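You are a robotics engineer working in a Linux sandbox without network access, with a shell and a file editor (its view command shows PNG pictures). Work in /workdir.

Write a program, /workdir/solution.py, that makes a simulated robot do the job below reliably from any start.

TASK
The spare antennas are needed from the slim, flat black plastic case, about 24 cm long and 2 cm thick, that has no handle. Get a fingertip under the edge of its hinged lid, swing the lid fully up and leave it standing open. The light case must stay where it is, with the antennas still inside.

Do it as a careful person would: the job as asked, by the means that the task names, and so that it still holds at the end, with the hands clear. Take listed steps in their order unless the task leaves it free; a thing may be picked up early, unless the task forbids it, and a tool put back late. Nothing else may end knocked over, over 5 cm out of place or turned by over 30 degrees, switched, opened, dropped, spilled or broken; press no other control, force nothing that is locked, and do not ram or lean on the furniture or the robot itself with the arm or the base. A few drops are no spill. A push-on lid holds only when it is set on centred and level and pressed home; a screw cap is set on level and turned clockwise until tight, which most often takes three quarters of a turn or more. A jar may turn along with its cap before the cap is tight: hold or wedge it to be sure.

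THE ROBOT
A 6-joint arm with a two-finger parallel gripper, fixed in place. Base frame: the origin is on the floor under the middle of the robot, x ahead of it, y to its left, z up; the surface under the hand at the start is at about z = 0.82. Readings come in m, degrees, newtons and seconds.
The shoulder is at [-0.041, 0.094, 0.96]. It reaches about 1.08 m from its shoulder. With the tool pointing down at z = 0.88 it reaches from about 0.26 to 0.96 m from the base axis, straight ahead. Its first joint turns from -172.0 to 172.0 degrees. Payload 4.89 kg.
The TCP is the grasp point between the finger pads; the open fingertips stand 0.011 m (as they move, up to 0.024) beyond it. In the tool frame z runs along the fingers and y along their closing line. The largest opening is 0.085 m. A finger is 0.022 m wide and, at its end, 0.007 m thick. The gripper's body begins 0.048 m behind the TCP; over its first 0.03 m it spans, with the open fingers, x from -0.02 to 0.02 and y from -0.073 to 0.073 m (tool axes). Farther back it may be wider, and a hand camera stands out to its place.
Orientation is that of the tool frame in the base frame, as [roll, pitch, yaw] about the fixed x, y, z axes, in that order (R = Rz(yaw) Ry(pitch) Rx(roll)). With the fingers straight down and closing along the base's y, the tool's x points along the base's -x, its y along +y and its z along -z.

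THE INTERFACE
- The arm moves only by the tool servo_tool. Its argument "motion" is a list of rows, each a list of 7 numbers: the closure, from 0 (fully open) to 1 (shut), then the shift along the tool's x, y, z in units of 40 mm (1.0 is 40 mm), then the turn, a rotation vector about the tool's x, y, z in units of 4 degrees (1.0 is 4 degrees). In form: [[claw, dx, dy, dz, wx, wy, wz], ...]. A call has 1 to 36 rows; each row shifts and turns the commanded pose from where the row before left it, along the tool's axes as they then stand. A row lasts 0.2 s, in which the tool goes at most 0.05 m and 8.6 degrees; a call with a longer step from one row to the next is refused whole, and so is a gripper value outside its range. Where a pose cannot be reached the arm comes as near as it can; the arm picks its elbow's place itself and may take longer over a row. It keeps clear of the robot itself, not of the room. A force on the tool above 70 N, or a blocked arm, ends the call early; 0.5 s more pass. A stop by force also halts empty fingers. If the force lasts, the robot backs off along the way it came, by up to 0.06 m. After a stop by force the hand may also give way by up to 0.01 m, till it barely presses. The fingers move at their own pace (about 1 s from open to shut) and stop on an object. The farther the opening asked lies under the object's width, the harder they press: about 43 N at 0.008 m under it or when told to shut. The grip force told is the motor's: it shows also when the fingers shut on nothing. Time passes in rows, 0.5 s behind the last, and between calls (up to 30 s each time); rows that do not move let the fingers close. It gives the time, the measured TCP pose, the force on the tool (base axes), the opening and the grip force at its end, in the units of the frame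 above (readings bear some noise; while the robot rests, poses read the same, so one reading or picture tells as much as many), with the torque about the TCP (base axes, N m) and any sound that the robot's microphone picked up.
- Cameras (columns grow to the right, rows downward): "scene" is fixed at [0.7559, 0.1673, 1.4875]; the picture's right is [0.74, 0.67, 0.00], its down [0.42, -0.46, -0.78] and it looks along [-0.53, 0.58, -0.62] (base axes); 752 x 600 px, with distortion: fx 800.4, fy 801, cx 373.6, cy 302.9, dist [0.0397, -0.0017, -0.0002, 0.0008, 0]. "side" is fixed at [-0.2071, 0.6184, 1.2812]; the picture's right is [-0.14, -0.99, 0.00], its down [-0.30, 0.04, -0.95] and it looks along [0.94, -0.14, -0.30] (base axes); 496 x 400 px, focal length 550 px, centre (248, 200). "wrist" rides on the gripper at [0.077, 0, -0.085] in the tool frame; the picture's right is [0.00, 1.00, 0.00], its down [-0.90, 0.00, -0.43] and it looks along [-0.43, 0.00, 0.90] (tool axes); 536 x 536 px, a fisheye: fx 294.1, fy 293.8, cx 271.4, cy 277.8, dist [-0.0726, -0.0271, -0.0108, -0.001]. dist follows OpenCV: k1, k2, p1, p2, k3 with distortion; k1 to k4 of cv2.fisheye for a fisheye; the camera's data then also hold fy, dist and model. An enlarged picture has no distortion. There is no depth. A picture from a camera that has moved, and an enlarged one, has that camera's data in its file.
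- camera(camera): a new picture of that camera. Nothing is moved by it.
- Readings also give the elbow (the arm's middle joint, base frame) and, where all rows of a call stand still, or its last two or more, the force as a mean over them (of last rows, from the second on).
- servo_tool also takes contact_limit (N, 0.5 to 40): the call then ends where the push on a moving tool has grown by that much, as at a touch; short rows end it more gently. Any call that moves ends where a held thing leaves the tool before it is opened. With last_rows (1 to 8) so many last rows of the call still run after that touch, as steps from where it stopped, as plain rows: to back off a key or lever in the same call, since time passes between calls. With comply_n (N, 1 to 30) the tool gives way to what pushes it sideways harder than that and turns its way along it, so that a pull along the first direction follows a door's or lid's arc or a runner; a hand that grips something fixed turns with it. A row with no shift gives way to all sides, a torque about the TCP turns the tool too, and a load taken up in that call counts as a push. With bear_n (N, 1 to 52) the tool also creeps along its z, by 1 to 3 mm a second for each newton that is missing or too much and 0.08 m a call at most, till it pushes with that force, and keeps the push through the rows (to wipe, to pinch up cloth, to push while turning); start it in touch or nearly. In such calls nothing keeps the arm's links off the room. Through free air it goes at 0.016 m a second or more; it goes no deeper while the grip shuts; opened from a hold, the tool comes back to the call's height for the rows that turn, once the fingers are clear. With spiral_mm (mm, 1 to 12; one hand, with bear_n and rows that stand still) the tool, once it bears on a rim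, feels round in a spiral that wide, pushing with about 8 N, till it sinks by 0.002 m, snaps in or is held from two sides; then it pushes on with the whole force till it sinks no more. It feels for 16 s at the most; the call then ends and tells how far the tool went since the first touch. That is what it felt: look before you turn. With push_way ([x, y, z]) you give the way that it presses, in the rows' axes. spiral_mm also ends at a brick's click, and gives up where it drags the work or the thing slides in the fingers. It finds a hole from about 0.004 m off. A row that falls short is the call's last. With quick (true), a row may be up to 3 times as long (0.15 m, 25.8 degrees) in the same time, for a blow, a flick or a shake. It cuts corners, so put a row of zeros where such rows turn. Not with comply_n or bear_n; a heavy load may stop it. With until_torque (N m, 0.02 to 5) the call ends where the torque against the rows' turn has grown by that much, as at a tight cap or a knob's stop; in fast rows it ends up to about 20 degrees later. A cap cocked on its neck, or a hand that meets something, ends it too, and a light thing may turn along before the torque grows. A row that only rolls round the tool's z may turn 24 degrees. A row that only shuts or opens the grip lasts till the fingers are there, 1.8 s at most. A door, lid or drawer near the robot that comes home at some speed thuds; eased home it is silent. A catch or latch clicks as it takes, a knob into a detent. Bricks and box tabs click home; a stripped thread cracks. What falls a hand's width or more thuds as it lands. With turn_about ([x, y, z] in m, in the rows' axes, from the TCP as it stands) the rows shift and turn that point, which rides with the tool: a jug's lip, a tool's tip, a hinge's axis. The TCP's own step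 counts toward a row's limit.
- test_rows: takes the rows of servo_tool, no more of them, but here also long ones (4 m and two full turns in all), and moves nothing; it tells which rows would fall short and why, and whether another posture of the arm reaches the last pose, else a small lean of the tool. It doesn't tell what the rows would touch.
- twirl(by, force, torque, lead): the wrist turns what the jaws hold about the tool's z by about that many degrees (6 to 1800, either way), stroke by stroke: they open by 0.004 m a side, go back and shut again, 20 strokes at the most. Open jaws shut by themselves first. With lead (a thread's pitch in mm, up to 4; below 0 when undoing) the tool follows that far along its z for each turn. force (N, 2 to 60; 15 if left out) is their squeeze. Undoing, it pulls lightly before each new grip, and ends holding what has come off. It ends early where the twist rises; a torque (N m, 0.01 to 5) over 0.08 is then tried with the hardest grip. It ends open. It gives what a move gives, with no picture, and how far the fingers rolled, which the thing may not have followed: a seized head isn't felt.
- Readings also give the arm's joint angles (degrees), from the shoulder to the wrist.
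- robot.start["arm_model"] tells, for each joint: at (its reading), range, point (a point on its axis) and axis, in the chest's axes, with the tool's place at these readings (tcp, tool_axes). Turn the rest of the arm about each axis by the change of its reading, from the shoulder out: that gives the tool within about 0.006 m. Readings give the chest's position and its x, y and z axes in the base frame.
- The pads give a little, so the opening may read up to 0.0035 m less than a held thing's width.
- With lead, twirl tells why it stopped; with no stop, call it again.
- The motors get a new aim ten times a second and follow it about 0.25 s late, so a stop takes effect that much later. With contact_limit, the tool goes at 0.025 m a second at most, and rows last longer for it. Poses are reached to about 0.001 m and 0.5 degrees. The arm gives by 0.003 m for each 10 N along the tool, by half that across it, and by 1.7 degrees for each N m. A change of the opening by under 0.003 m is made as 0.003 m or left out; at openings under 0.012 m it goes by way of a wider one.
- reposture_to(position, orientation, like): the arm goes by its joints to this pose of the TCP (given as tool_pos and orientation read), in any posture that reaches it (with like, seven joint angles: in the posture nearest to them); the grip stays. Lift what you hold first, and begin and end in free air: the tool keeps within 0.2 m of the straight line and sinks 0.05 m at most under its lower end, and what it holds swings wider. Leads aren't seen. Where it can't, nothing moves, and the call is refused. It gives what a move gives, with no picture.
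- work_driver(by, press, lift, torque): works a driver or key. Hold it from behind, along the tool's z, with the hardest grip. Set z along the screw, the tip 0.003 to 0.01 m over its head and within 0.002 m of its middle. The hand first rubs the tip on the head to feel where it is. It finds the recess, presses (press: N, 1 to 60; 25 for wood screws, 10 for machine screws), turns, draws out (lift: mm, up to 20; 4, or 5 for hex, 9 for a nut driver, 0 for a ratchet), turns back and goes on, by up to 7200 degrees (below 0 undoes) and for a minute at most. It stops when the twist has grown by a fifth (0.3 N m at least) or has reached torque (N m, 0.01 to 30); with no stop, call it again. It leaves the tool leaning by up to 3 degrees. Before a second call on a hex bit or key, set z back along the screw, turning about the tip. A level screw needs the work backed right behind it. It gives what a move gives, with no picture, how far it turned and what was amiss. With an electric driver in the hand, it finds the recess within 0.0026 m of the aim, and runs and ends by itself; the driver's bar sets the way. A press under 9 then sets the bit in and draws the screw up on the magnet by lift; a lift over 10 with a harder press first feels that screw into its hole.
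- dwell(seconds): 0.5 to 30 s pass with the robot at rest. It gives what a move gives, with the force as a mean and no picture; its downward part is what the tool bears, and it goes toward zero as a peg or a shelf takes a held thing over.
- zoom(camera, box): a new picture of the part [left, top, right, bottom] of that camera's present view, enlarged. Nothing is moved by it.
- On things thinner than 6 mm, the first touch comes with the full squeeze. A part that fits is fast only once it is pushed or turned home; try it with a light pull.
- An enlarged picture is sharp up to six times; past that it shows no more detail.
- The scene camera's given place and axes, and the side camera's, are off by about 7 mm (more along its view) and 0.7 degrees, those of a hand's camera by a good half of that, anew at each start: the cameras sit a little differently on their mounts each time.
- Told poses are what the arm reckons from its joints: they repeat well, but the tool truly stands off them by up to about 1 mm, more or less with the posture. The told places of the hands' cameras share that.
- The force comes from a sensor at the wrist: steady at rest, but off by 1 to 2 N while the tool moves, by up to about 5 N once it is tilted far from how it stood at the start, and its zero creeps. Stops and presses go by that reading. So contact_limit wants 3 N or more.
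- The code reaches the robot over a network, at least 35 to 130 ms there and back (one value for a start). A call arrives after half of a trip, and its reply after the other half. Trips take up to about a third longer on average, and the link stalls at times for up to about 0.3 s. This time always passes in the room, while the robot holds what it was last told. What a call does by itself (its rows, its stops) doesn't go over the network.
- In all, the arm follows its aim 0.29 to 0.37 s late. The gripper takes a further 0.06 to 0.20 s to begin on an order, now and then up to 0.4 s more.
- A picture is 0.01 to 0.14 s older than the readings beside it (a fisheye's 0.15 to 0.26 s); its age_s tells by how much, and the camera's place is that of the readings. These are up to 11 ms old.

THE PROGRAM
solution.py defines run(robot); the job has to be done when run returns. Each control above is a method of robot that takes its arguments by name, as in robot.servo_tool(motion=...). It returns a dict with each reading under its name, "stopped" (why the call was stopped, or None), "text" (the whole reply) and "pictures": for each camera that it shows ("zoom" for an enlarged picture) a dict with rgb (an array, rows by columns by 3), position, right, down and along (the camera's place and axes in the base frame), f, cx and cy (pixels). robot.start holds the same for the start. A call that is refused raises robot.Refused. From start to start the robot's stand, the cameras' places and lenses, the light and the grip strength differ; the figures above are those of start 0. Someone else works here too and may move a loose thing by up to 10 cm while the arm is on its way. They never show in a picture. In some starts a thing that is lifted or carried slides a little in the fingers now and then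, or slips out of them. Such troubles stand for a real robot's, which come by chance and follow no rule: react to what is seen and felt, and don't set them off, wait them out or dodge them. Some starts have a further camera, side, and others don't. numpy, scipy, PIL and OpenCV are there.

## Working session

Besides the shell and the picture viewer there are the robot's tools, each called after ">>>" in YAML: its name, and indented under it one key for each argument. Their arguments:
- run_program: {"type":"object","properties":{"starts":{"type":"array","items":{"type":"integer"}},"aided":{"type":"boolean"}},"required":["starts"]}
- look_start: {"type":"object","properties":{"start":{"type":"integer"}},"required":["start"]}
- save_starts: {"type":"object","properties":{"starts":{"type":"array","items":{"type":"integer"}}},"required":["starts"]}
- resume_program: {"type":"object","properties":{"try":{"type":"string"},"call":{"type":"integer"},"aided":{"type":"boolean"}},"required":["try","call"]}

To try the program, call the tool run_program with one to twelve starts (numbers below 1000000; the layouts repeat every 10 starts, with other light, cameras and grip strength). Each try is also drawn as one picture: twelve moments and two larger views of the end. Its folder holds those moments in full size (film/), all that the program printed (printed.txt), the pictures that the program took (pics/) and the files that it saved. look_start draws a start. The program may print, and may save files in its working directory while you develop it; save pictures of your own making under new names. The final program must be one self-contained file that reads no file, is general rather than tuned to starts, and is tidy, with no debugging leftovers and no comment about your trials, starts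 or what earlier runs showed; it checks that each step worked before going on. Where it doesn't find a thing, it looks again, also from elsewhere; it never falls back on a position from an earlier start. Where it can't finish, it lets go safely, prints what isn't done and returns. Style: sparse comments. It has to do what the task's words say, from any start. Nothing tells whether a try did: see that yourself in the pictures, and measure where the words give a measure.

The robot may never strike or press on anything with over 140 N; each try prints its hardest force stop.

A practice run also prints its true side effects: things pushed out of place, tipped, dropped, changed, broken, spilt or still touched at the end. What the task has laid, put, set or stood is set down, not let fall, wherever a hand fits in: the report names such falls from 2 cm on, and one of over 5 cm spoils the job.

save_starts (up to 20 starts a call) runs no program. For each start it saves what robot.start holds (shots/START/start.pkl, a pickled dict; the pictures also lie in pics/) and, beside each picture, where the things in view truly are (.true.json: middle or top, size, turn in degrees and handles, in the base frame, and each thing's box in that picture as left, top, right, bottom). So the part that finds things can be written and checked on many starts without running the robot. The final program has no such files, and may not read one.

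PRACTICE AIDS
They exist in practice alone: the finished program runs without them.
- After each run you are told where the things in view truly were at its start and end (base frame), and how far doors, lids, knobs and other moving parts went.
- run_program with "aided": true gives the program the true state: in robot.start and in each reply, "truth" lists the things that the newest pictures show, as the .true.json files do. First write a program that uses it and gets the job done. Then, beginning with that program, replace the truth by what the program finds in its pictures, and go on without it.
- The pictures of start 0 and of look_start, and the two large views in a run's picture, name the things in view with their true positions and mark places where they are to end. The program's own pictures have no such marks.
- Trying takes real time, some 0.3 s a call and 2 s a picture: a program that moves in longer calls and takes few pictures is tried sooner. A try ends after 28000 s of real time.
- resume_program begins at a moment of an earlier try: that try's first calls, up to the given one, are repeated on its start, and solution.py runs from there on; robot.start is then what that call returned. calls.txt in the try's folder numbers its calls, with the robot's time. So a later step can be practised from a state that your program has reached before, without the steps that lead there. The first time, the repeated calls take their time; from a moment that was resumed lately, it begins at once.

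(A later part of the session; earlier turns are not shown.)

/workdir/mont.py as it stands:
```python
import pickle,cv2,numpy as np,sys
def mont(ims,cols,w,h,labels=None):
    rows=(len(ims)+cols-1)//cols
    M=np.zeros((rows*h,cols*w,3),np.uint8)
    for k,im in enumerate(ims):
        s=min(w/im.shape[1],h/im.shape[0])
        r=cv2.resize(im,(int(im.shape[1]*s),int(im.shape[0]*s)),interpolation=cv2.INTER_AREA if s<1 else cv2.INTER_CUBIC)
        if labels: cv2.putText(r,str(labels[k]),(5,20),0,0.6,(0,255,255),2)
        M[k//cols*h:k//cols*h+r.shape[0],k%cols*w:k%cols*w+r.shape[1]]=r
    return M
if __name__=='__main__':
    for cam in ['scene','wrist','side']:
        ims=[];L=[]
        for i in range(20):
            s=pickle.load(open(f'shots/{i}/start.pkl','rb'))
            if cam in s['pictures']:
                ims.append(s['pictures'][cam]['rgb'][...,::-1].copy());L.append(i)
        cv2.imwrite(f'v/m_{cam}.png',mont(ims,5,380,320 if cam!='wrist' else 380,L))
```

View /workdir/v/m_scene.png

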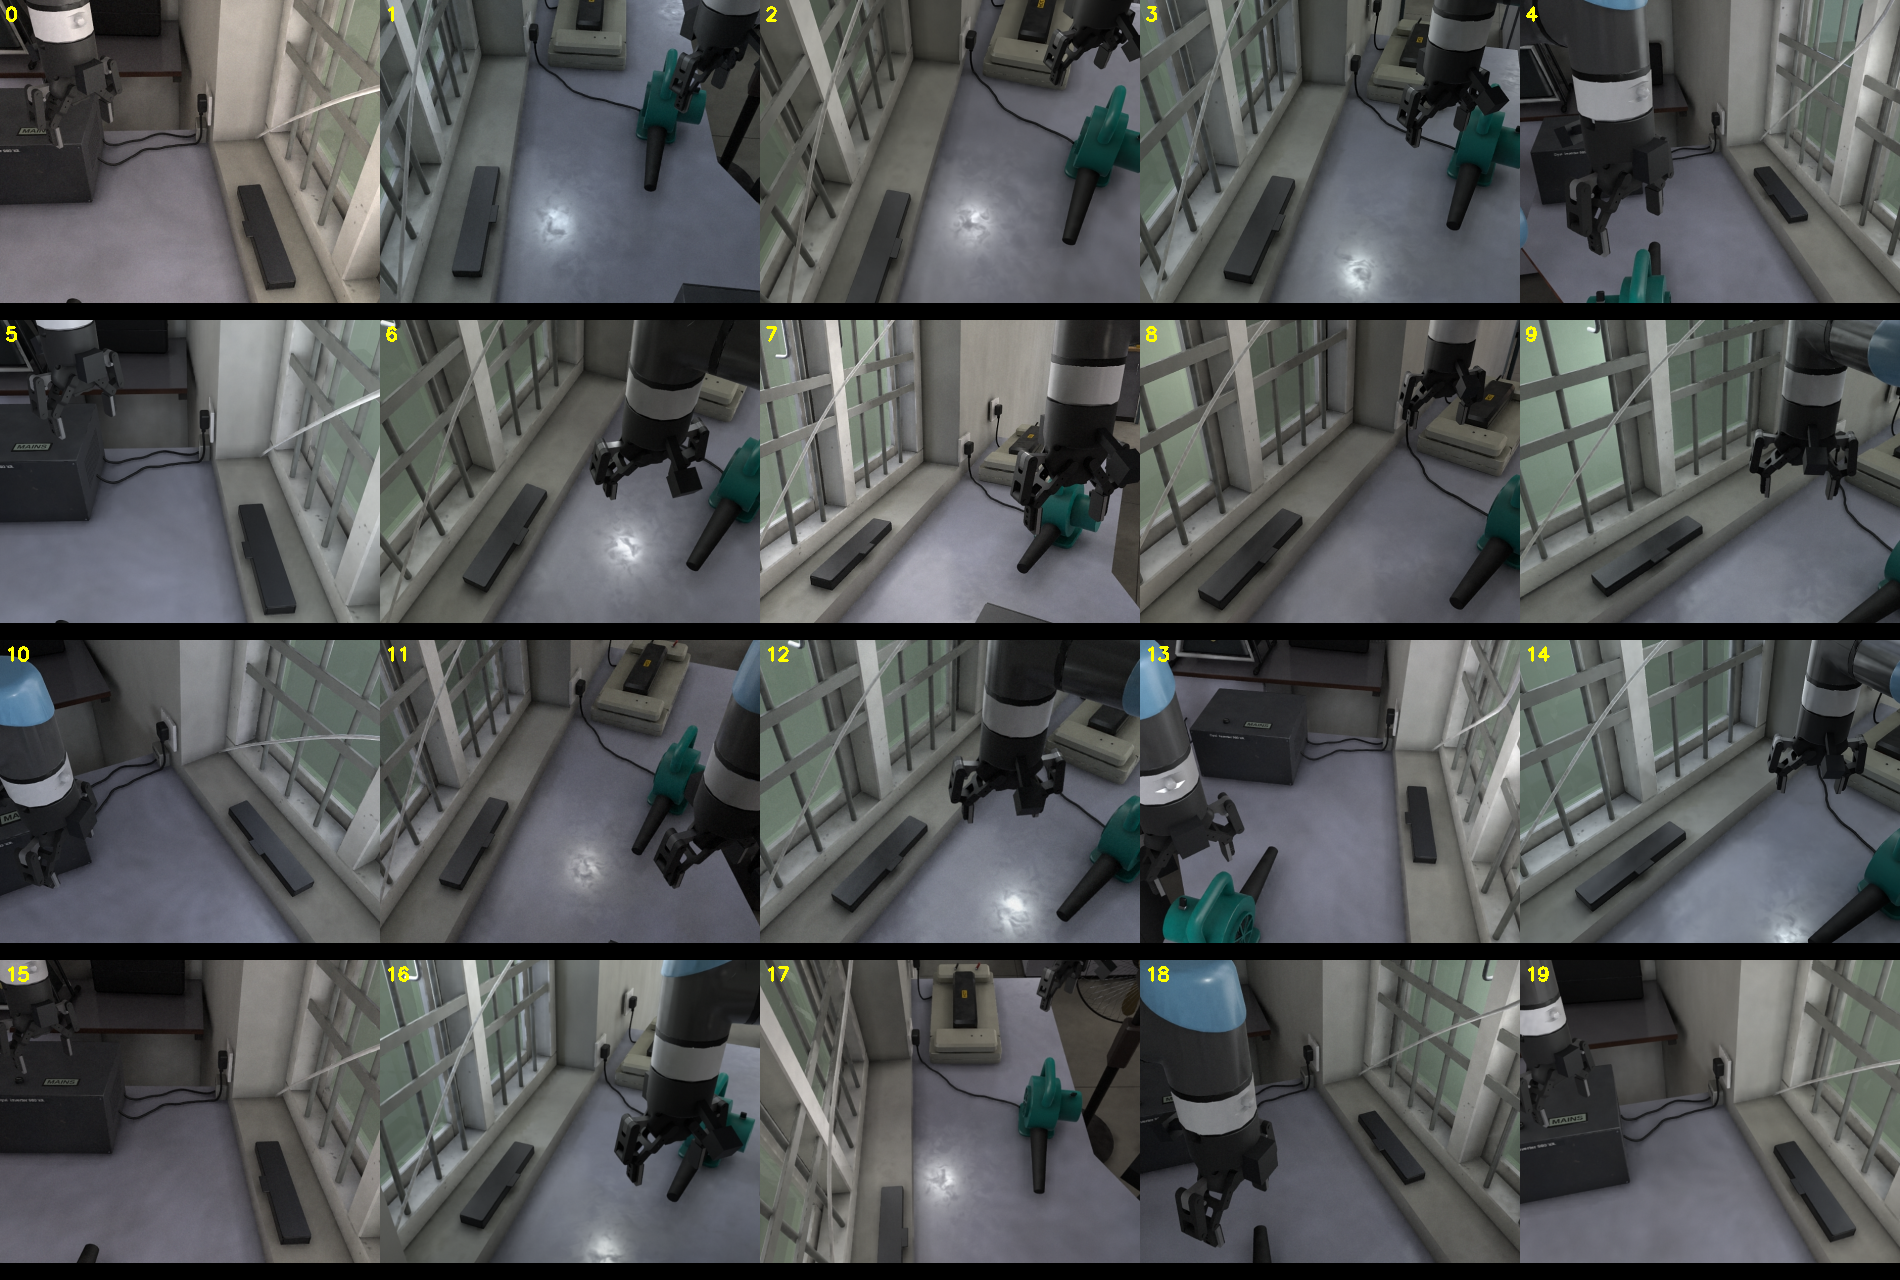

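View /workdir/v/m_wrist.png

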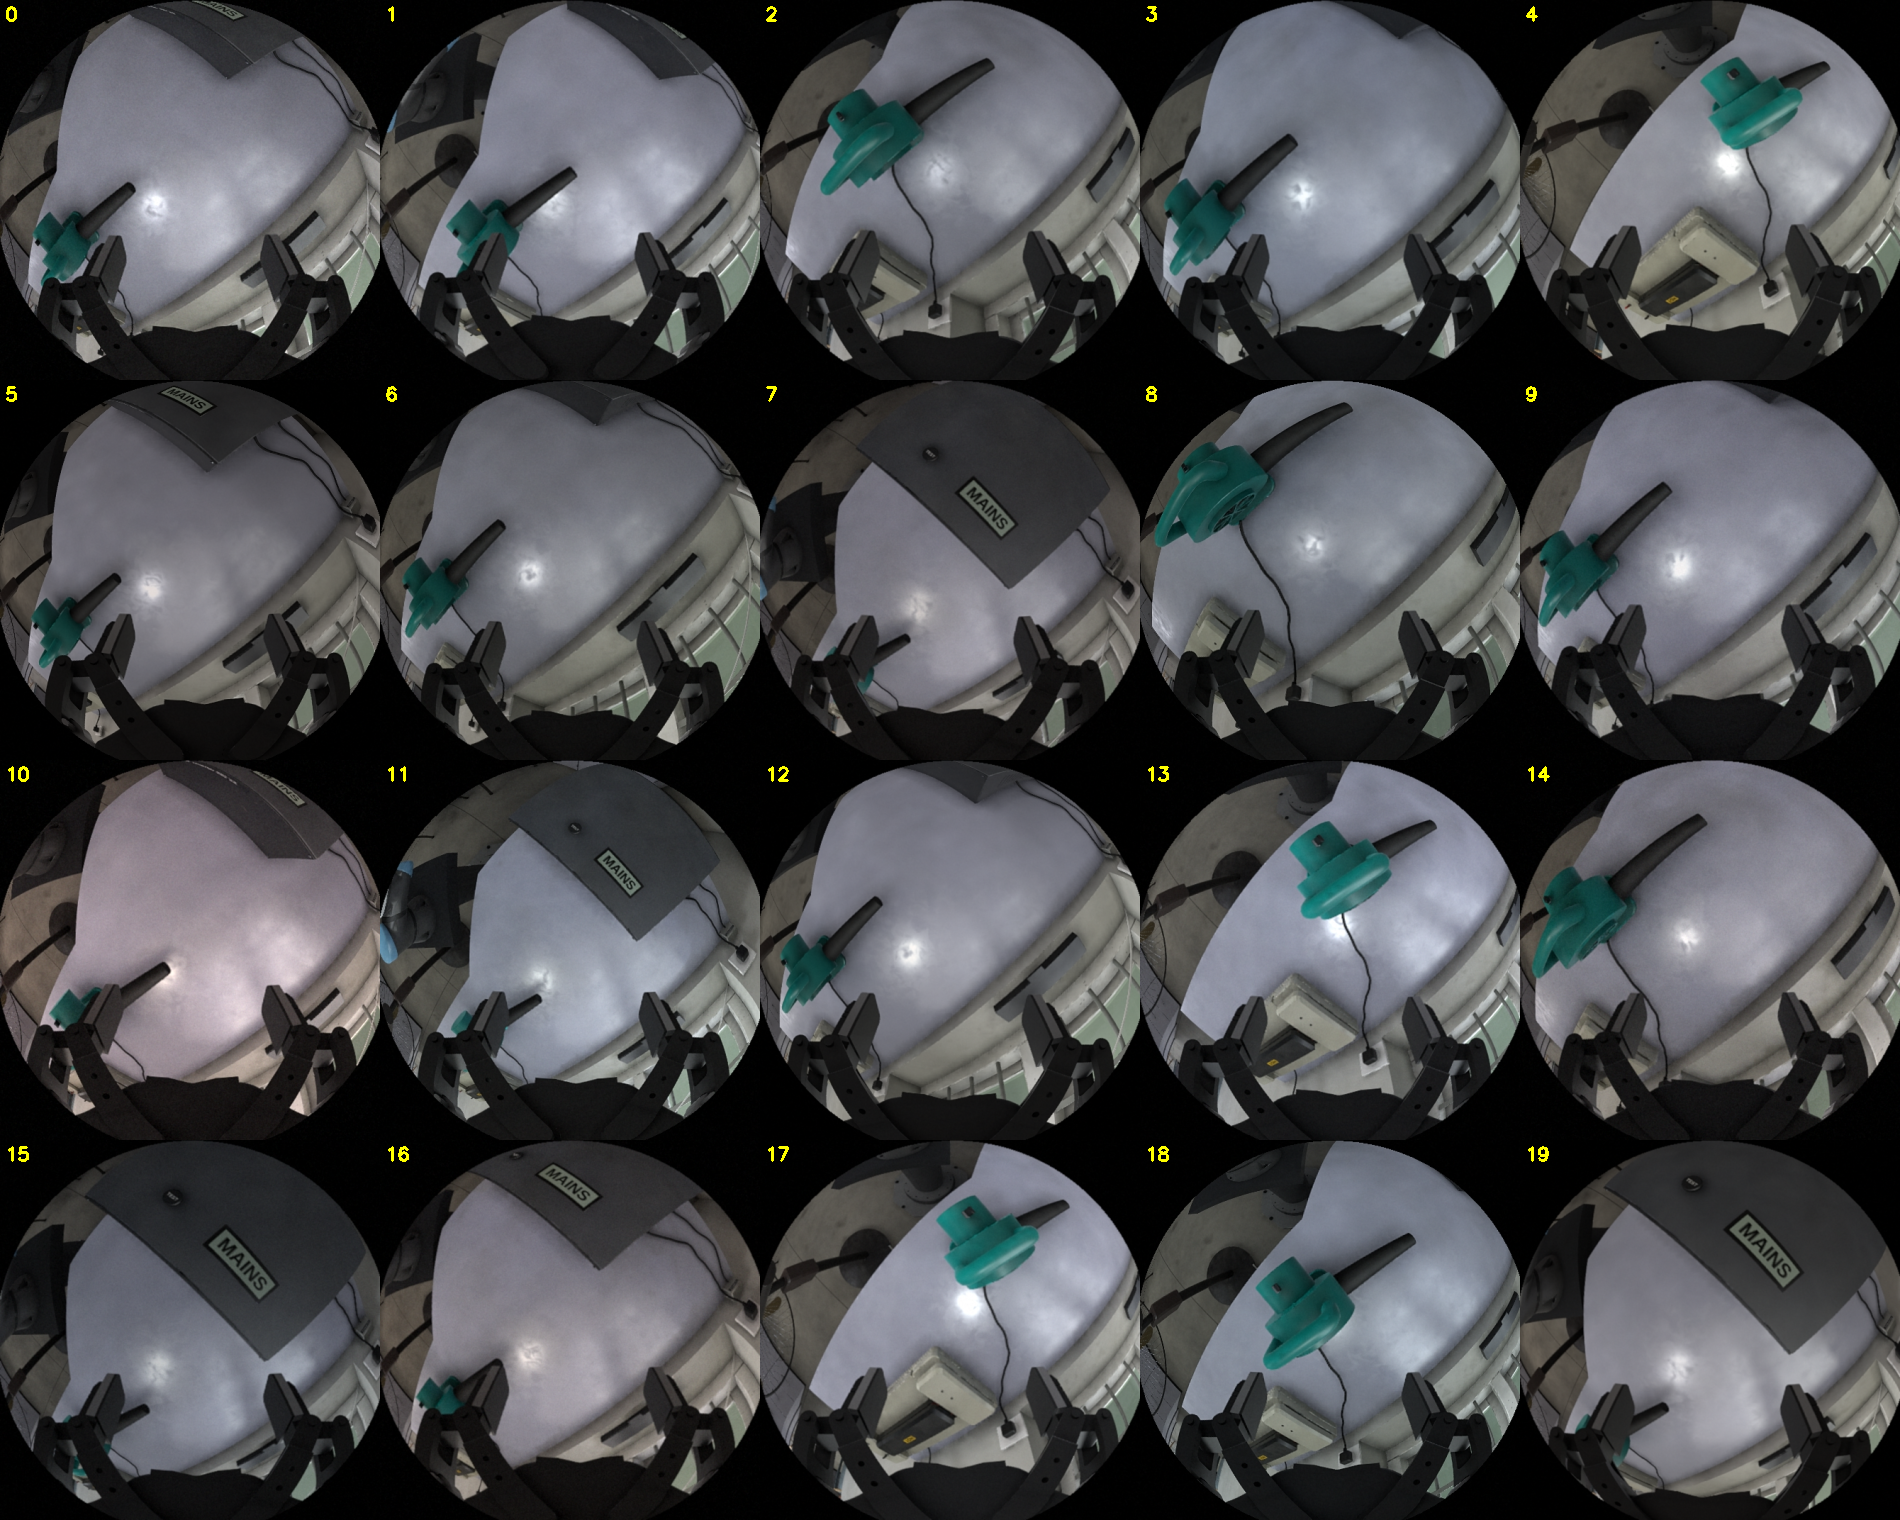

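View /workdir/v/m_side.png

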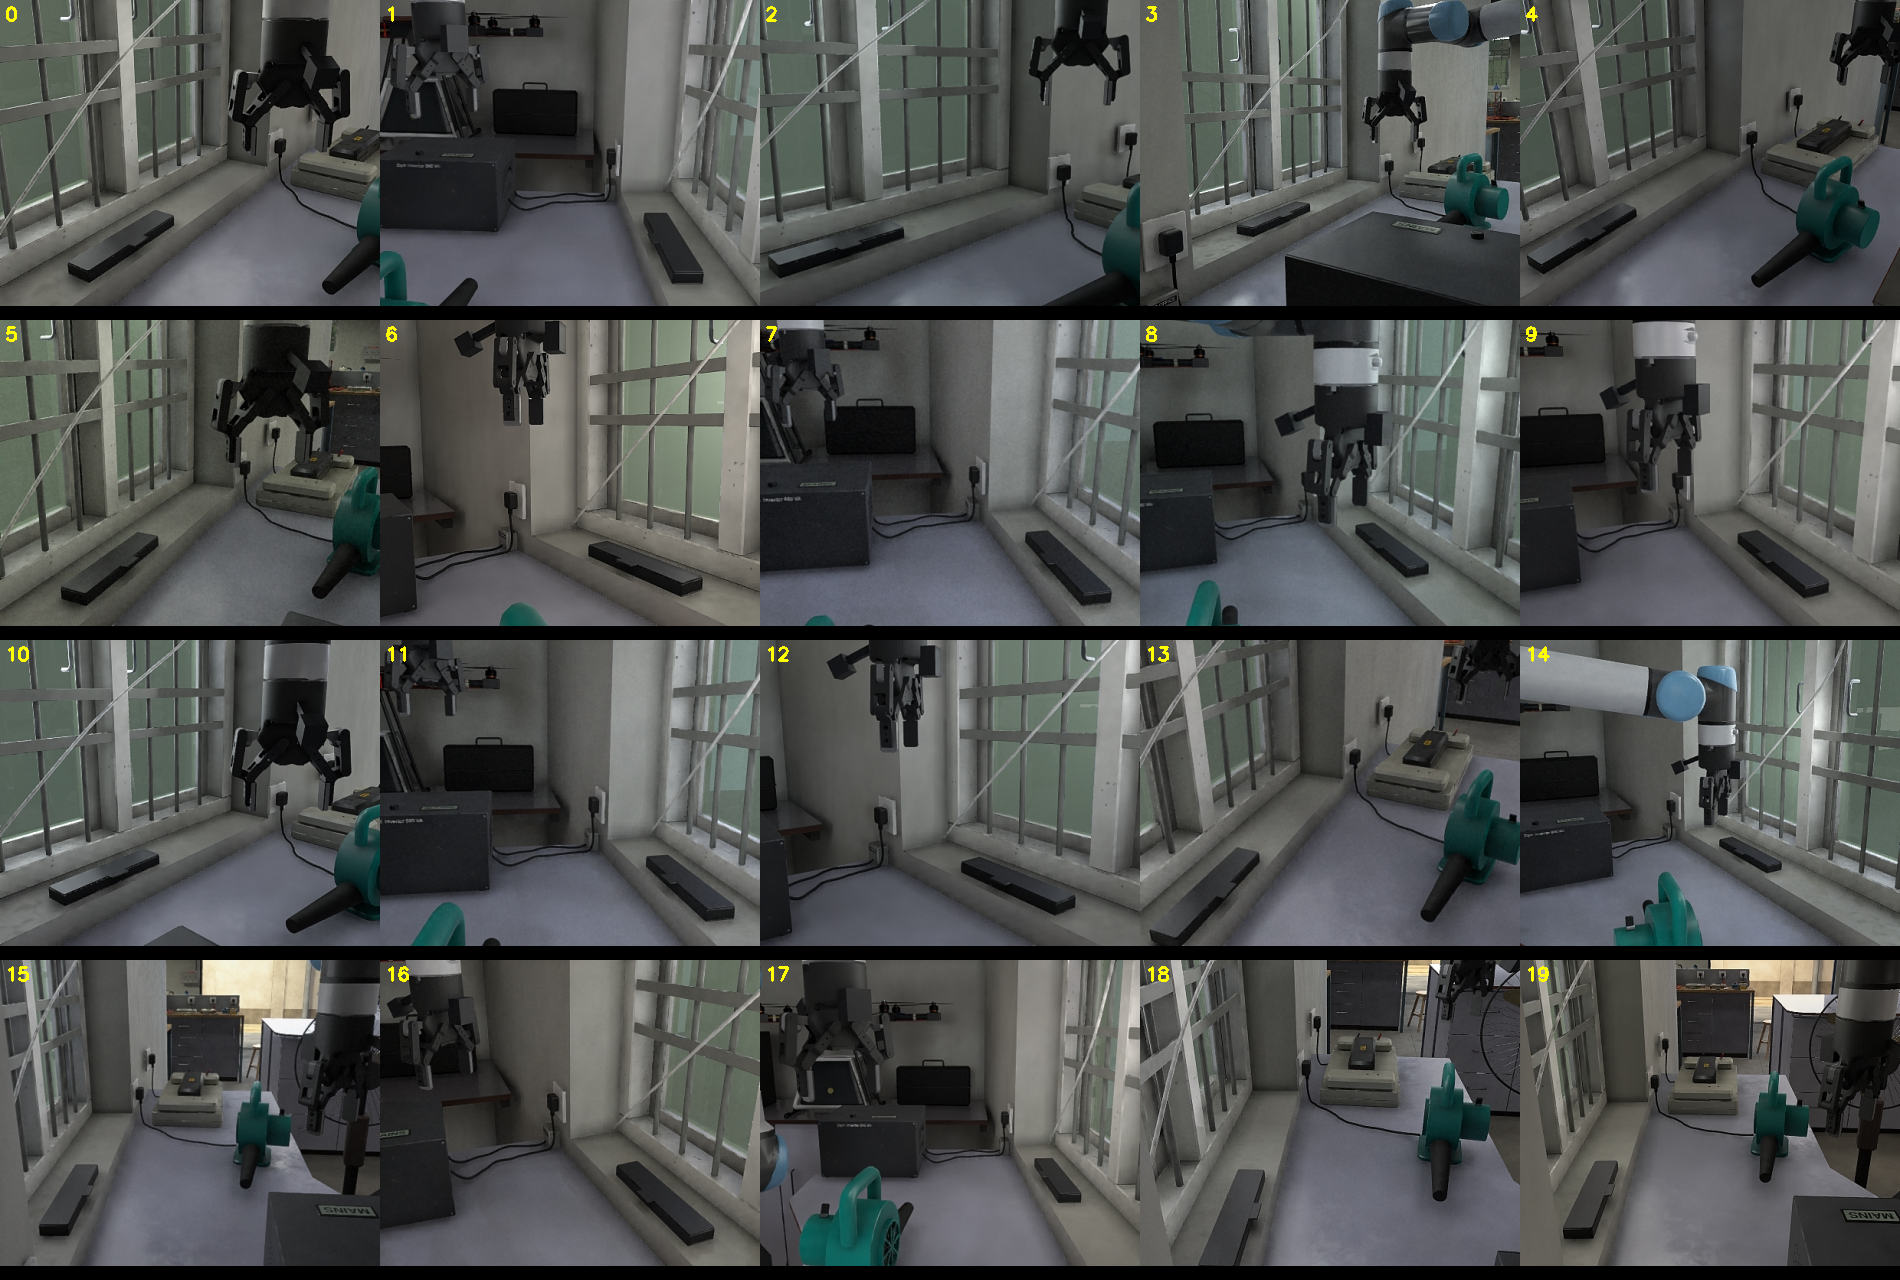

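```bash
cd /workdir; cat > lib.py <<'E'
import numpy as np, cv2
from scipy.spatial.transform import Rotation as Rot
UP=np.array([0,0,1.])
def pose(r):
    return np.array(r['tool_pos'],float), Rot.from_euler('xyz',r['orientation'],degrees=True).as_matrix()
def rows_to(p,R,way,claw,step=0.03,turn=6.0):
    rows=[]
    for q,S in way:
        rv=Rot.from_matrix(R.T@S).as_rotvec()
        k=max(1,int(np.ceil(max(np.linalg.norm(q-p)/step,np.degrees(np.linalg.norm(rv))/turn)-1e-6)))
        d=(q-p)/k; dR=Rot.from_rotvec(rv/k).as_matrix()
        for i in range(k):
            rows.append([claw,*(R.T@d/0.04),*(np.degrees(rv/k)/4)])
            R=R@dR
        p=q
    return [[float(x) for x in r] for r in rows]
class Arm:
    def __init__(s,robot):
        s.robot=robot; s.r=robot.start; s.claw=0.0
    def go(s,way,claw=None,step=0.03,turn=6.0,**kw):
        if claw is not None: s.claw=claw
        p,R=pose(s.r)
        rows=rows_to(p,R,way,s.claw,step,turn)
        for i in range(0,len(rows),36):
            s.r=s.robot.servo_tool(motion=rows[i:i+36],**kw)
            if s.r['stopped']: break
        p,R=pose(s.r)
        print('go',np.round(p,4),'err',np.round((p-way[-1][0])*1000,1),round(np.degrees(Rot.from_matrix(R.T@way[-1][1]).magnitude()),2),'F',s.r['wrist_force'],'T',s.r['ft_torque'],s.r['stopped'],s.r['joint angles'],s.r['finger_gap'], 't',s.r['t'])
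        return s.r
def toolR(n,pitch,roll=0):
    a=np.radians(pitch)
    z=np.cos(a)*n-np.sin(a)*UP
    x=np.sin(a)*n+np.cos(a)*UP
    R=np.column_stack([x,np.cross(z,x),z])
    return R@Rot.from_euler('z',roll,degrees=True).as_matrix()
def project(c,P):
    P=np.atleast_2d(P)-np.array(c['position'])
    x,y,z=P@np.array(c['right']),P@np.array(c['down']),P@np.array(c['along'])
    d=c.get('dist')
    if c.get('model')=='fisheye':
        r=np.hypot(x,y)+1e-12; t=np.arctan2(r,z); t2=t*t
        s=t*(1+t2*(d[0]+t2*(d[1]+t2*(d[2]+t2*d[3]))))/r
        u,v=x*s,y*s
    else:
        u,v=x/z,y/z
        if d is not None:
            r2=u*u+v*v; k=1+r2*(d[0]+r2*(d[1]+r2*d[4]))
            u,v=u*k+2*d[2]*u*v+d[3]*(r2+2*u*u),v*k+d[2]*(r2+2*v*v)+2*d[3]*u*v
    return np.column_stack([c['cx']+c['f']*u,c['cy']+c.get('fy',c['f'])*v])
E
cat > exp1.py <<'E'
def zoom_at(robot,name,cam,P,half):
    u,v=project(cam,P)[0]
    h,w=cam['rgb'].shape[:2]
    u=np.clip(u,half,w-half);v=np.clip(v,half,h-half)
    return robot.zoom(camera=name,box=[int(u-half),int(v-half),int(u+half),int(v+half)])
def run(robot):
    s=robot.start
    lid=[t for t in s['truth'] if t['name']=='antenna case lid'][0]
    print(s['truth'])
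    c=np.array(lid['centre']); n=np.array([np.cos(np.radians(49)),np.sin(np.radians(49)),0])
    r=zoom_at(robot,'scene',s['pictures']['scene'],c,110); print(r['text']); print({k:v for k,v in r['pictures']['zoom'].items() if k!='rgb'})
    zoom_at(robot,'side',s['pictures']['side'],c,70)
    A=Arm(robot)
    r=A.go([(c-0.15*n+0.15*UP,toolR(n,75,180))])
    print(r['text'], list(r['pictures']))
    r=robot.camera(camera='wrist'); w=r['pictures']['wrist']
    r=zoom_at(robot,'wrist',w,c,130); print({k:v for k,v in r['pictures']['zoom'].items() if k!='rgb'})
    r=A.go([(c-0.13*n+0.06*UP,toolR(n,45,180))])
    r=robot.camera(camera='wrist'); w=r['pictures']['wrist']
    zoom_at(robot,'wrist',w,c,130)
    zoom_at(robot,'wrist',w,c,60)
    r=A.go([(c-0.13*n+0.06*UP,toolR(n,45,90))],claw=1)
    r=robot.camera(camera='wrist'); w=r['pictures']['wrist']
    zoom_at(robot,'wrist',w,c,130)
    robot.camera(camera='scene');robot.camera(camera='side')
E
cat lib.py exp1.py > solution.py
```

```text
(no output)
```

>>> run_program:
  starts: [0]
  aided: true

```text
start 0: the program ran to its end; ended at 10 s after 14 calls; force stops 0; side effects: none; picture: runs/002_start0/film.png
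truly, at the start (base frame, m): antenna case lid middle [0.506, 0.647, 0.895], turned to -0.0 degrees (shut 0.0, open 95.0); inverter test button middle [-0.021, 0.403, 0.995], slid to -0.0 (shut 0.0, open 0.004); inverter middle [-0.035, 0.488, 0.905], turned 45.0 degrees; antenna case middle [0.506, 0.648, 0.883], turned 49.0 degrees; dust blower power switch middle [0.437, 0.088, 0.958], turned to -0.0 degrees (shut 0.0, open 50.0); dust blower middle [0.426, 0.181, 0.924], turned -143.0 degrees
truly, at the end (base frame, m): antenna case lid middle [0.506, 0.647, 0.895], turned to -0.0 degrees (shut 0.0, open 95.0); antenna case middle [0.506, 0.648, 0.883], turned 49.0 degrees; inverter cord middle [0.124, 0.741, 0.839]; inverter plug middle [0.186, 0.85, 0.95], turned -45.0 degrees; dust blower middle [0.426, 0.181, 0.924], turned -143.0 degrees; inverter output lead middle [0.063, 0.758, 0.826]
truly, parts that move: antenna case lid turns from 0 (shut) to 95 (open) degrees: -0 at the start, -0 to -0 on the way, -0 at the end; inverter test button slides from 0 (shut) to 4 (open) mm: -0 at the start, -0 to -0 on the way, -0 at the end; dust blower power switch turns from 0 (shut) to 50 (open) degrees: -0 at the start, -0 to -0 on the way, -0 at the end
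[{'name': 'antenna case lid', 'centre': [0.506, 0.647, 0.895], 'handles': [[0.485, 0.623, 0.895]], 'moves': 'turns', 'axis': [-0.75, 0.66, 0.0], 'pivot': [0.523, 0.666, 0.895], 'now': -0.0, 'shut_open': [0.0, 95.0]}, {'name': 'inverter test button', 'centre': [-0.021, 0.403, 0.995], 'handles': [[-0.021, 0.403, 0.999]], 'moves': 'slides', 'axis': [0.0, 0.0, -1.0], 'now': -0.0, 'shut_open': [0.0, 0.004]}, {'name': 'inverter', 'centre': [-0.035, 0.488, 0.905], 'size': [0.28, 0.24, 0.17], 'yaw': 45.0, 'tilt': 0, 'foot_top_z': [0.82, 0.99]}, {'name': 'antenna case', 'centre': [0.506, 0.648, 0.883], 'size': [0.05, 0.24, 0.02], 'yaw': 49.0, 'tilt': 0, 'foot_top_z': [0.873, 0.893]}, {'name': 'dust blower power switch', 'centre': [0.437, 0.088, 0.958], 'handles': [[0.436, 0.09, 0.962]], 'moves': 'turns', 'axis': [0.8, 0.6, 0.0], 'pivot': [0.439, 0.085, 0.949], 'now': -0.0, 'shut_open': [0.0, 50.0]}, {'name': 'dust blower', 'centre': [0.426, 0.181, 0.924], 'size': [0.145, 0.312, 0.208], 'yaw': -143.0, 'tilt': 0, 'foot_top_z': [0.82, 1.028], 'handles': [[0.501, 0.119, 1.015]]}]
2.74 times; it has an f, cx and cy of its own
{'position': array([0.7559, 0.1673, 1.4875]), 'right': array([0.7388, 0.674 , 0.    ]), 'down': array([ 0.4201, -0.4606, -0.7819]), 'along': array([-0.527 ,  0.5776, -0.6234]), 'f': 2189.3, 'cx': -11.8, 'cy': -84.7, 'age_s': 0.073}
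go [0.4079 0.5341 1.0447] err [ 0.3  0.3 -0.3] 0.1 F [0.2, 0.0, 0.6] T [-0.01, 0.04, -0.02] None [44.3, 12.3, 0.0, 95.9, 123.1, 88.7, -4.6] 0.0852 t 2.9
t: 2.9
tool_pos: [0.4079, 0.5341, 1.0447]
orientation: [179.9, 15.0, -131.0]
wrist_force: [0.2, 0.0, 0.6]
ft_torque: [-0.01, 0.04, -0.02]
finger_gap: 0.0852
grip_force: 0.1
joint angles: [44.3, 12.3, 0.0, 95.9, 123.1, 88.7, -4.6]
elbow: [0.1199, 0.068, 1.3749]
joints allow a turn about the tool's z of: [180.0, -170.0]
chest position: [0.0, 0.0, 0.9599]
chest axes: [[1.0, 0.0, 0.0], [0.0, 1.0, 0.0], [0.0, 0.0, 1.0]] []
{'position': array([0.3443, 0.4623, 1.1062]), 'right': array([-7.536e-01,  6.573e-01,  6.000e-04]), 'down': array([0.5   , 0.5727, 0.6497]), 'along': array([ 0.4267,  0.49  , -0.7602]), 'f': 448.8, 'cx': 271.5, 'cy': 162.4, 'age_s': 0.186}
go [0.4201 0.5483 0.9555] err [-0.6 -0.6  0.5] 0.23 F [0.2, 0.3, 1.0] T [-0.11, 0.09, -0.04] None [43.5, 20.4, 0.0, 120.2, 185.5, 86.3, -4.0] 0.0852 t 5.2
go [0.4211 0.549  0.9536] err [ 0.4  0.1 -1.4] 0.17 F [0.0, -0.2, 0.8] T [-0.02, 0.06, -0.06] None [43.5, 20.7, 0.0, 119.9, 185.4, 86.2, -93.9] 0.0 t 9.4
```

```bash
cd /workdir; ls -R runs/002_start0 | head -60; cat runs/002_start0/calls.txt; cat > mp.py <<'E'
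import sys,glob,cv2
from mont import mont
d=sys.argv[1]; pat=sys.argv[2] if len(sys.argv)>2 else '*'
cols=int(sys.argv[3]) if len(sys.argv)>3 else 3
sz=int(sys.argv[4]) if len(sys.argv)>4 else 560
fs=sorted(sum([glob.glob(f'{d}/pics/{p}.png') for p in pat.split(',')],[]))
print(fs)
cv2.imwrite('v/m.png',mont([cv2.imread(f) for f in fs],cols,sz,sz,[f.split('/')[-1][:-4] for f in fs]))
E
python3 mp.py runs/002_start0 '*zoom*'
```

```text
runs/002_start0:
calls.txt
film
film.png
pics
printed.txt
solution.py

runs/002_start0/film:
00_0s.png
01_0s.png
02_5s.png
03_5s.png
04_5s.png
05_5s.png
06_10s.png
07_10s.png
08_10s.png
09_10s.png
10_10s.png
11_10s.png

runs/002_start0/pics:
000_scene.json
000_scene.png
000_side.json
000_side.png
000_wrist.json
000_wrist.png
001_zoom.json
001_zoom.png
002_zoom.json
002_zoom.png
004_wrist.json
004_wrist.png
005_zoom.json
005_zoom.png
008_wrist.json
008_wrist.png
009_zoom.json
009_zoom.png
010_zoom.json
010_zoom.png
012_wrist.json
012_wrist.png
013_zoom.json
013_zoom.png
014_scene.json
014_scene.png
015_side.json
015_side.png
1 0.2 s zoom
2 0.4 s zoom
3 2.9 s servo_tool
4 3.0 s camera
5 3.2 s zoom
6 5.2 s servo_tool
7 5.3 s camera
8 5.5 s zoom
9 5.7 s zoom
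10 9.4 s servo_tool
11 9.6 s camera
12 9.7 s zoom
13 9.9 s camera
14 10.1 s camera
['runs/002_start0/pics/001_zoom.png', 'runs/002_start0/pics/002_zoom.png', 'runs/002_start0/pics/005_zoom.png', 'runs/002_start0/pics/009_zoom.png', 'runs/002_start0/pics/010_zoom.png', 'runs/002_start0/pics/013_zoom.png']
```

View /workdir/v/m.png

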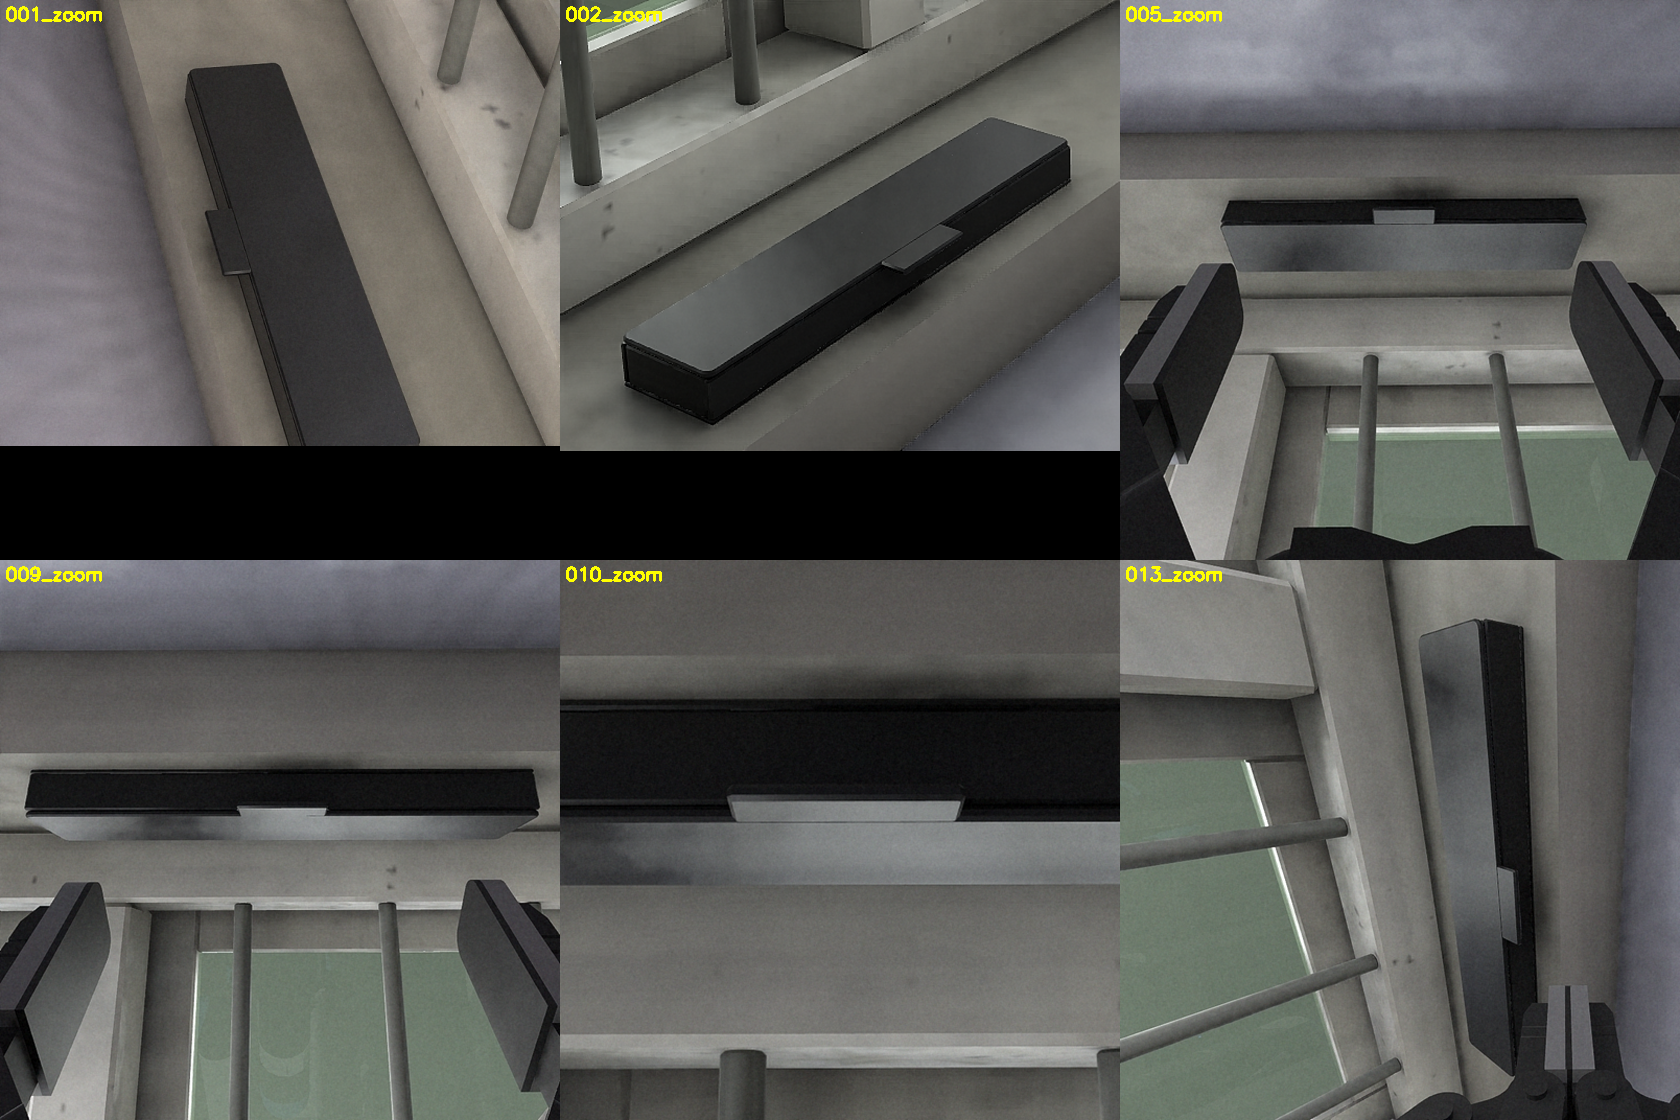

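View /workdir/runs/002_start0/film.png

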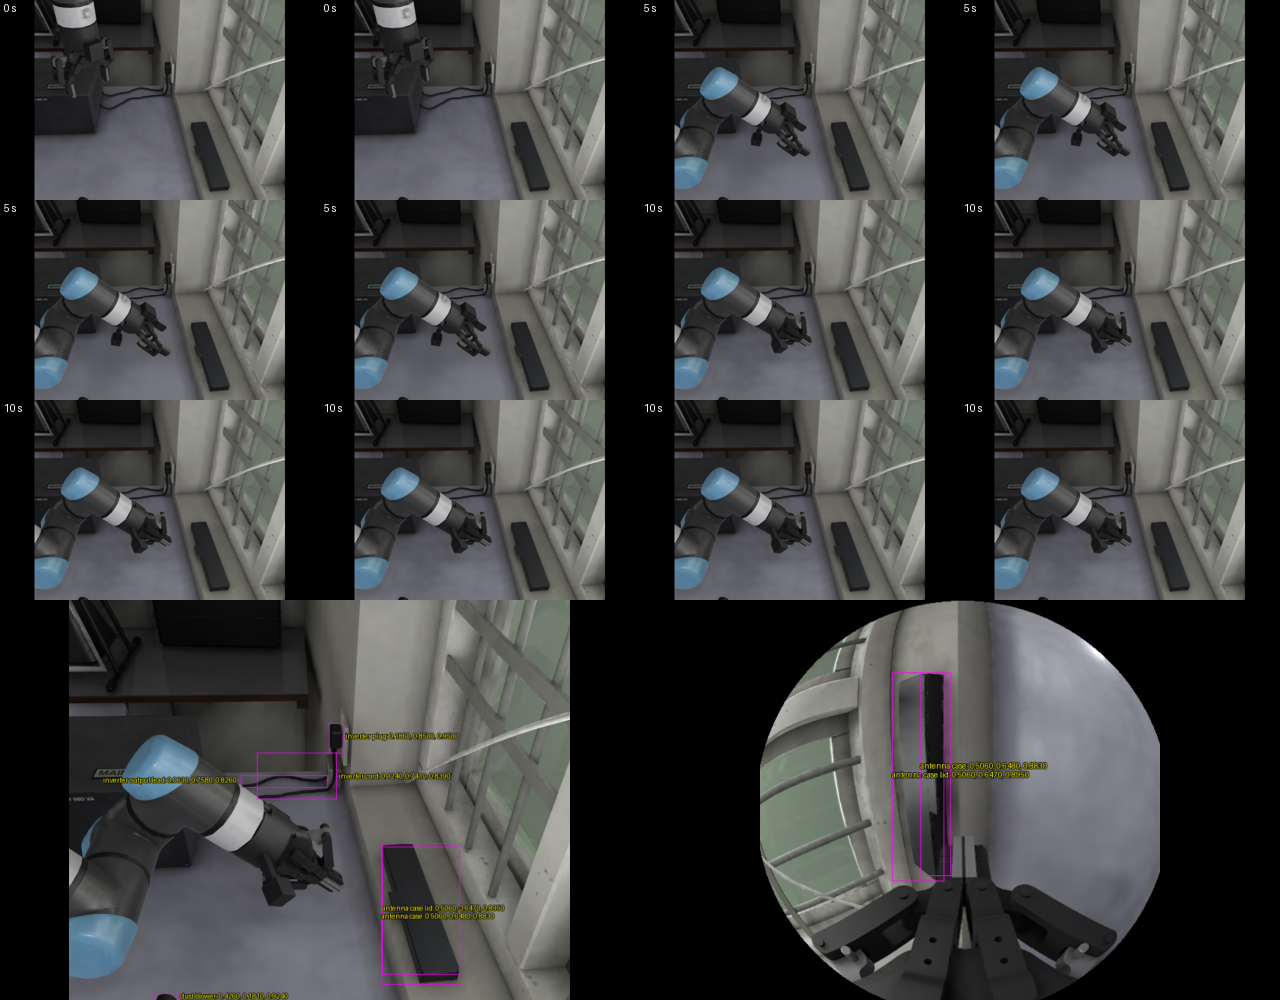

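```bash
cd /workdir; cat > kin.py <<'E'
import pickle,numpy as np
from lib import *
from scipy.optimize import least_squares
s=pickle.load(open('shots/0/start.pkl','rb')); M=s['arm_model']
def fk(q):
    R=np.eye(3);t=np.array([0,0,0.96]);pts=[]
    for a,p,ax,q0 in zip(q,M['point'],M['axis'],M['at']):
        p=np.array(p);ax=np.array(ax)
        pts.append(R@p+t)
        if np.linalg.norm(ax)>0:
            D=Rot.from_rotvec(ax/np.linalg.norm(ax)*np.radians(a-q0)).as_matrix()
            t=t+R@(p-D@p);R=R@D
    return np.array(pts),R@np.array(M['tcp'])+t,R@np.array(M['tool_axes']).T
def ik(p,S,q0):
    def f(q):
        _,a,R=fk(q);return np.r_[a-p,0.2*Rot.from_matrix(R.T@S).as_rotvec(),1e-3*q[2]]
    return least_squares(f,q0).x
if __name__=='__main__':
    n=np.array([np.cos(np.radians(49)),np.sin(np.radians(49)),0])
    for off in [0,0.05,0.1]:
      for pitch in [25,35,45,55]:
        o=off*np.array([-.707,.707,0])
        q=ik(np.array([0.472,0.608,0.91])+o,toolR(n,pitch,90),[43.5, 20.7, 0.0, 119.9, 185.4, 86.2, -93.9])
        P,_,_=fk(q);print(off,pitch,np.round(q),np.round(P[3:6]-o,3).tolist())
E
python3 kin.py
cat > exp2.py <<'E'
def zoom_at(robot,name,cam,P,half):
    u,v=project(cam,P)[0]
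    h,w=cam['rgb'].shape[:2]
    a=half*w/h
    u=np.clip(u,a,w-a);v=np.clip(v,half,h-half)
    return robot.zoom(camera=name,box=[int(u-a),int(v-half),int(u+a),int(v+half)])
def tr(r):
    for t in r.get('truth',[]):
        if t['name']=='antenna case lid': print('   lid',t['now'],t['pivot'],end='')
        if t['name']=='antenna case': print('   case',t['centre'],t['yaw'],t['tilt'],end='')
    print()
def run(robot):
    s=robot.start
    lid=[t for t in s['truth'] if t['name']=='antenna case lid'][0]
    c=np.array(lid['centre']); n=np.array([np.cos(np.radians(49)),np.sin(np.radians(49)),0])
    H=np.array(lid['pivot'])
    A=Arm(robot)
    phi=45; g=0.036
    S=toolR(n,phi,90); z=S[:,2]; y=S[:,1]
    tip=np.array([0,g/2,0.023])
    def E(th,r=0.063):
        a=np.radians(th); return H+r*(-np.cos(a)*n+np.sin(a)*UP)-0.0015*(np.sin(a)*n+np.cos(a)*UP)
    def P(th,s=0.010):
        return (E(th)+s*z if th<phi else E(th,0.063-s))-S@tip
    p0=P(0)-0.004*UP
    A.go([(p0-0.08*n+0.08*UP,S)],claw=1-g/0.085)
    A.go([(p0-0.03*z,S)])
    def look():
        r=zoom_at(robot,'scene',s['pictures']['scene'],c+0.02*UP-0.02*n,110); tr(r)
    look()
    A.go([(p0,S)],step=0.005,contact_limit=3)
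    look(); robot.camera(camera='wrist')
    for a,b in [(0,5),(5,15),(15,30),(30,50),(50,70),(70,85),(85,95)]:
        A.go([(P(th),S) for th in np.linspace(a,b,6)],step=0.003)
        print(b,robot.dwell(seconds=0.5)['wrist_force'])
        look()
    robot.camera(camera='wrist')
    A.go([(P(95)-0.06*z,S)],step=0.01)
    look()
    robot.dwell(seconds=3)
    look();robot.camera(camera='wrist')
E
cat lib.py exp2.py > solution.py
```

```text
0 25 [ 44.  42.   0. 112. 219.  85. -92.] [[0.262, 0.203, 1.274], [0.385, 0.321, 0.922], [0.297, 0.413, 0.922]]
0 35 [ 44.  37.  -0. 111. 203.  86. -93.] [[0.239, 0.183, 1.299], [0.389, 0.327, 0.967], [0.301, 0.418, 0.967]]
0 45 [ 44.  33.   0. 108. 186.  87. -93.] [[0.221, 0.167, 1.316], [0.398, 0.338, 1.011], [0.309, 0.429, 1.011]]
0 55 [ 44.  31.   0. 103. 169.  87. -94.] [[0.211, 0.158, 1.324], [0.411, 0.355, 1.051], [0.322, 0.446, 1.051]]
0.05 25 [ 49.  43.  -0. 109. 218.  90. -90.] [[0.279, 0.19, 1.27], [0.397, 0.328, 0.922], [0.301, 0.41, 0.922]]
0.05 35 [ 49.  38.  -0. 109. 202.  90. -90.] [[0.261, 0.168, 1.294], [0.401, 0.332, 0.967], [0.305, 0.415, 0.967]]
0.05 45 [ 49.  34.   0. 106. 185.  90. -90.] [[0.246, 0.151, 1.311], [0.41, 0.343, 1.011], [0.314, 0.425, 1.011]]
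0.05 55 [ 49.  32.   0. 101. 168.  90. -90.] [[0.238, 0.141, 1.319], [0.424, 0.358, 1.051], [0.328, 0.441, 1.051]]
0.1 25 [ 55.  45.  -0. 106. 215.  95. -88.] [[0.297, 0.177, 1.263], [0.408, 0.335, 0.922], [0.304, 0.408, 0.922]]
0.1 35 [ 55.  40.  -0. 105. 200.  95. -87.] [[0.282, 0.154, 1.288], [0.412, 0.338, 0.967], [0.309, 0.411, 0.967]]
0.1 45 [ 54.  36.  -0. 103. 183.  94. -86.] [[0.27, 0.136, 1.304], [0.422, 0.347, 1.011], [0.318, 0.421, 1.011]]
0.1 55 [ 54.  34.   0.  98. 167.  93. -86.] [[0.264, 0.126, 1.313], [0.436, 0.362, 1.051], [0.333, 0.437, 1.051]]
```

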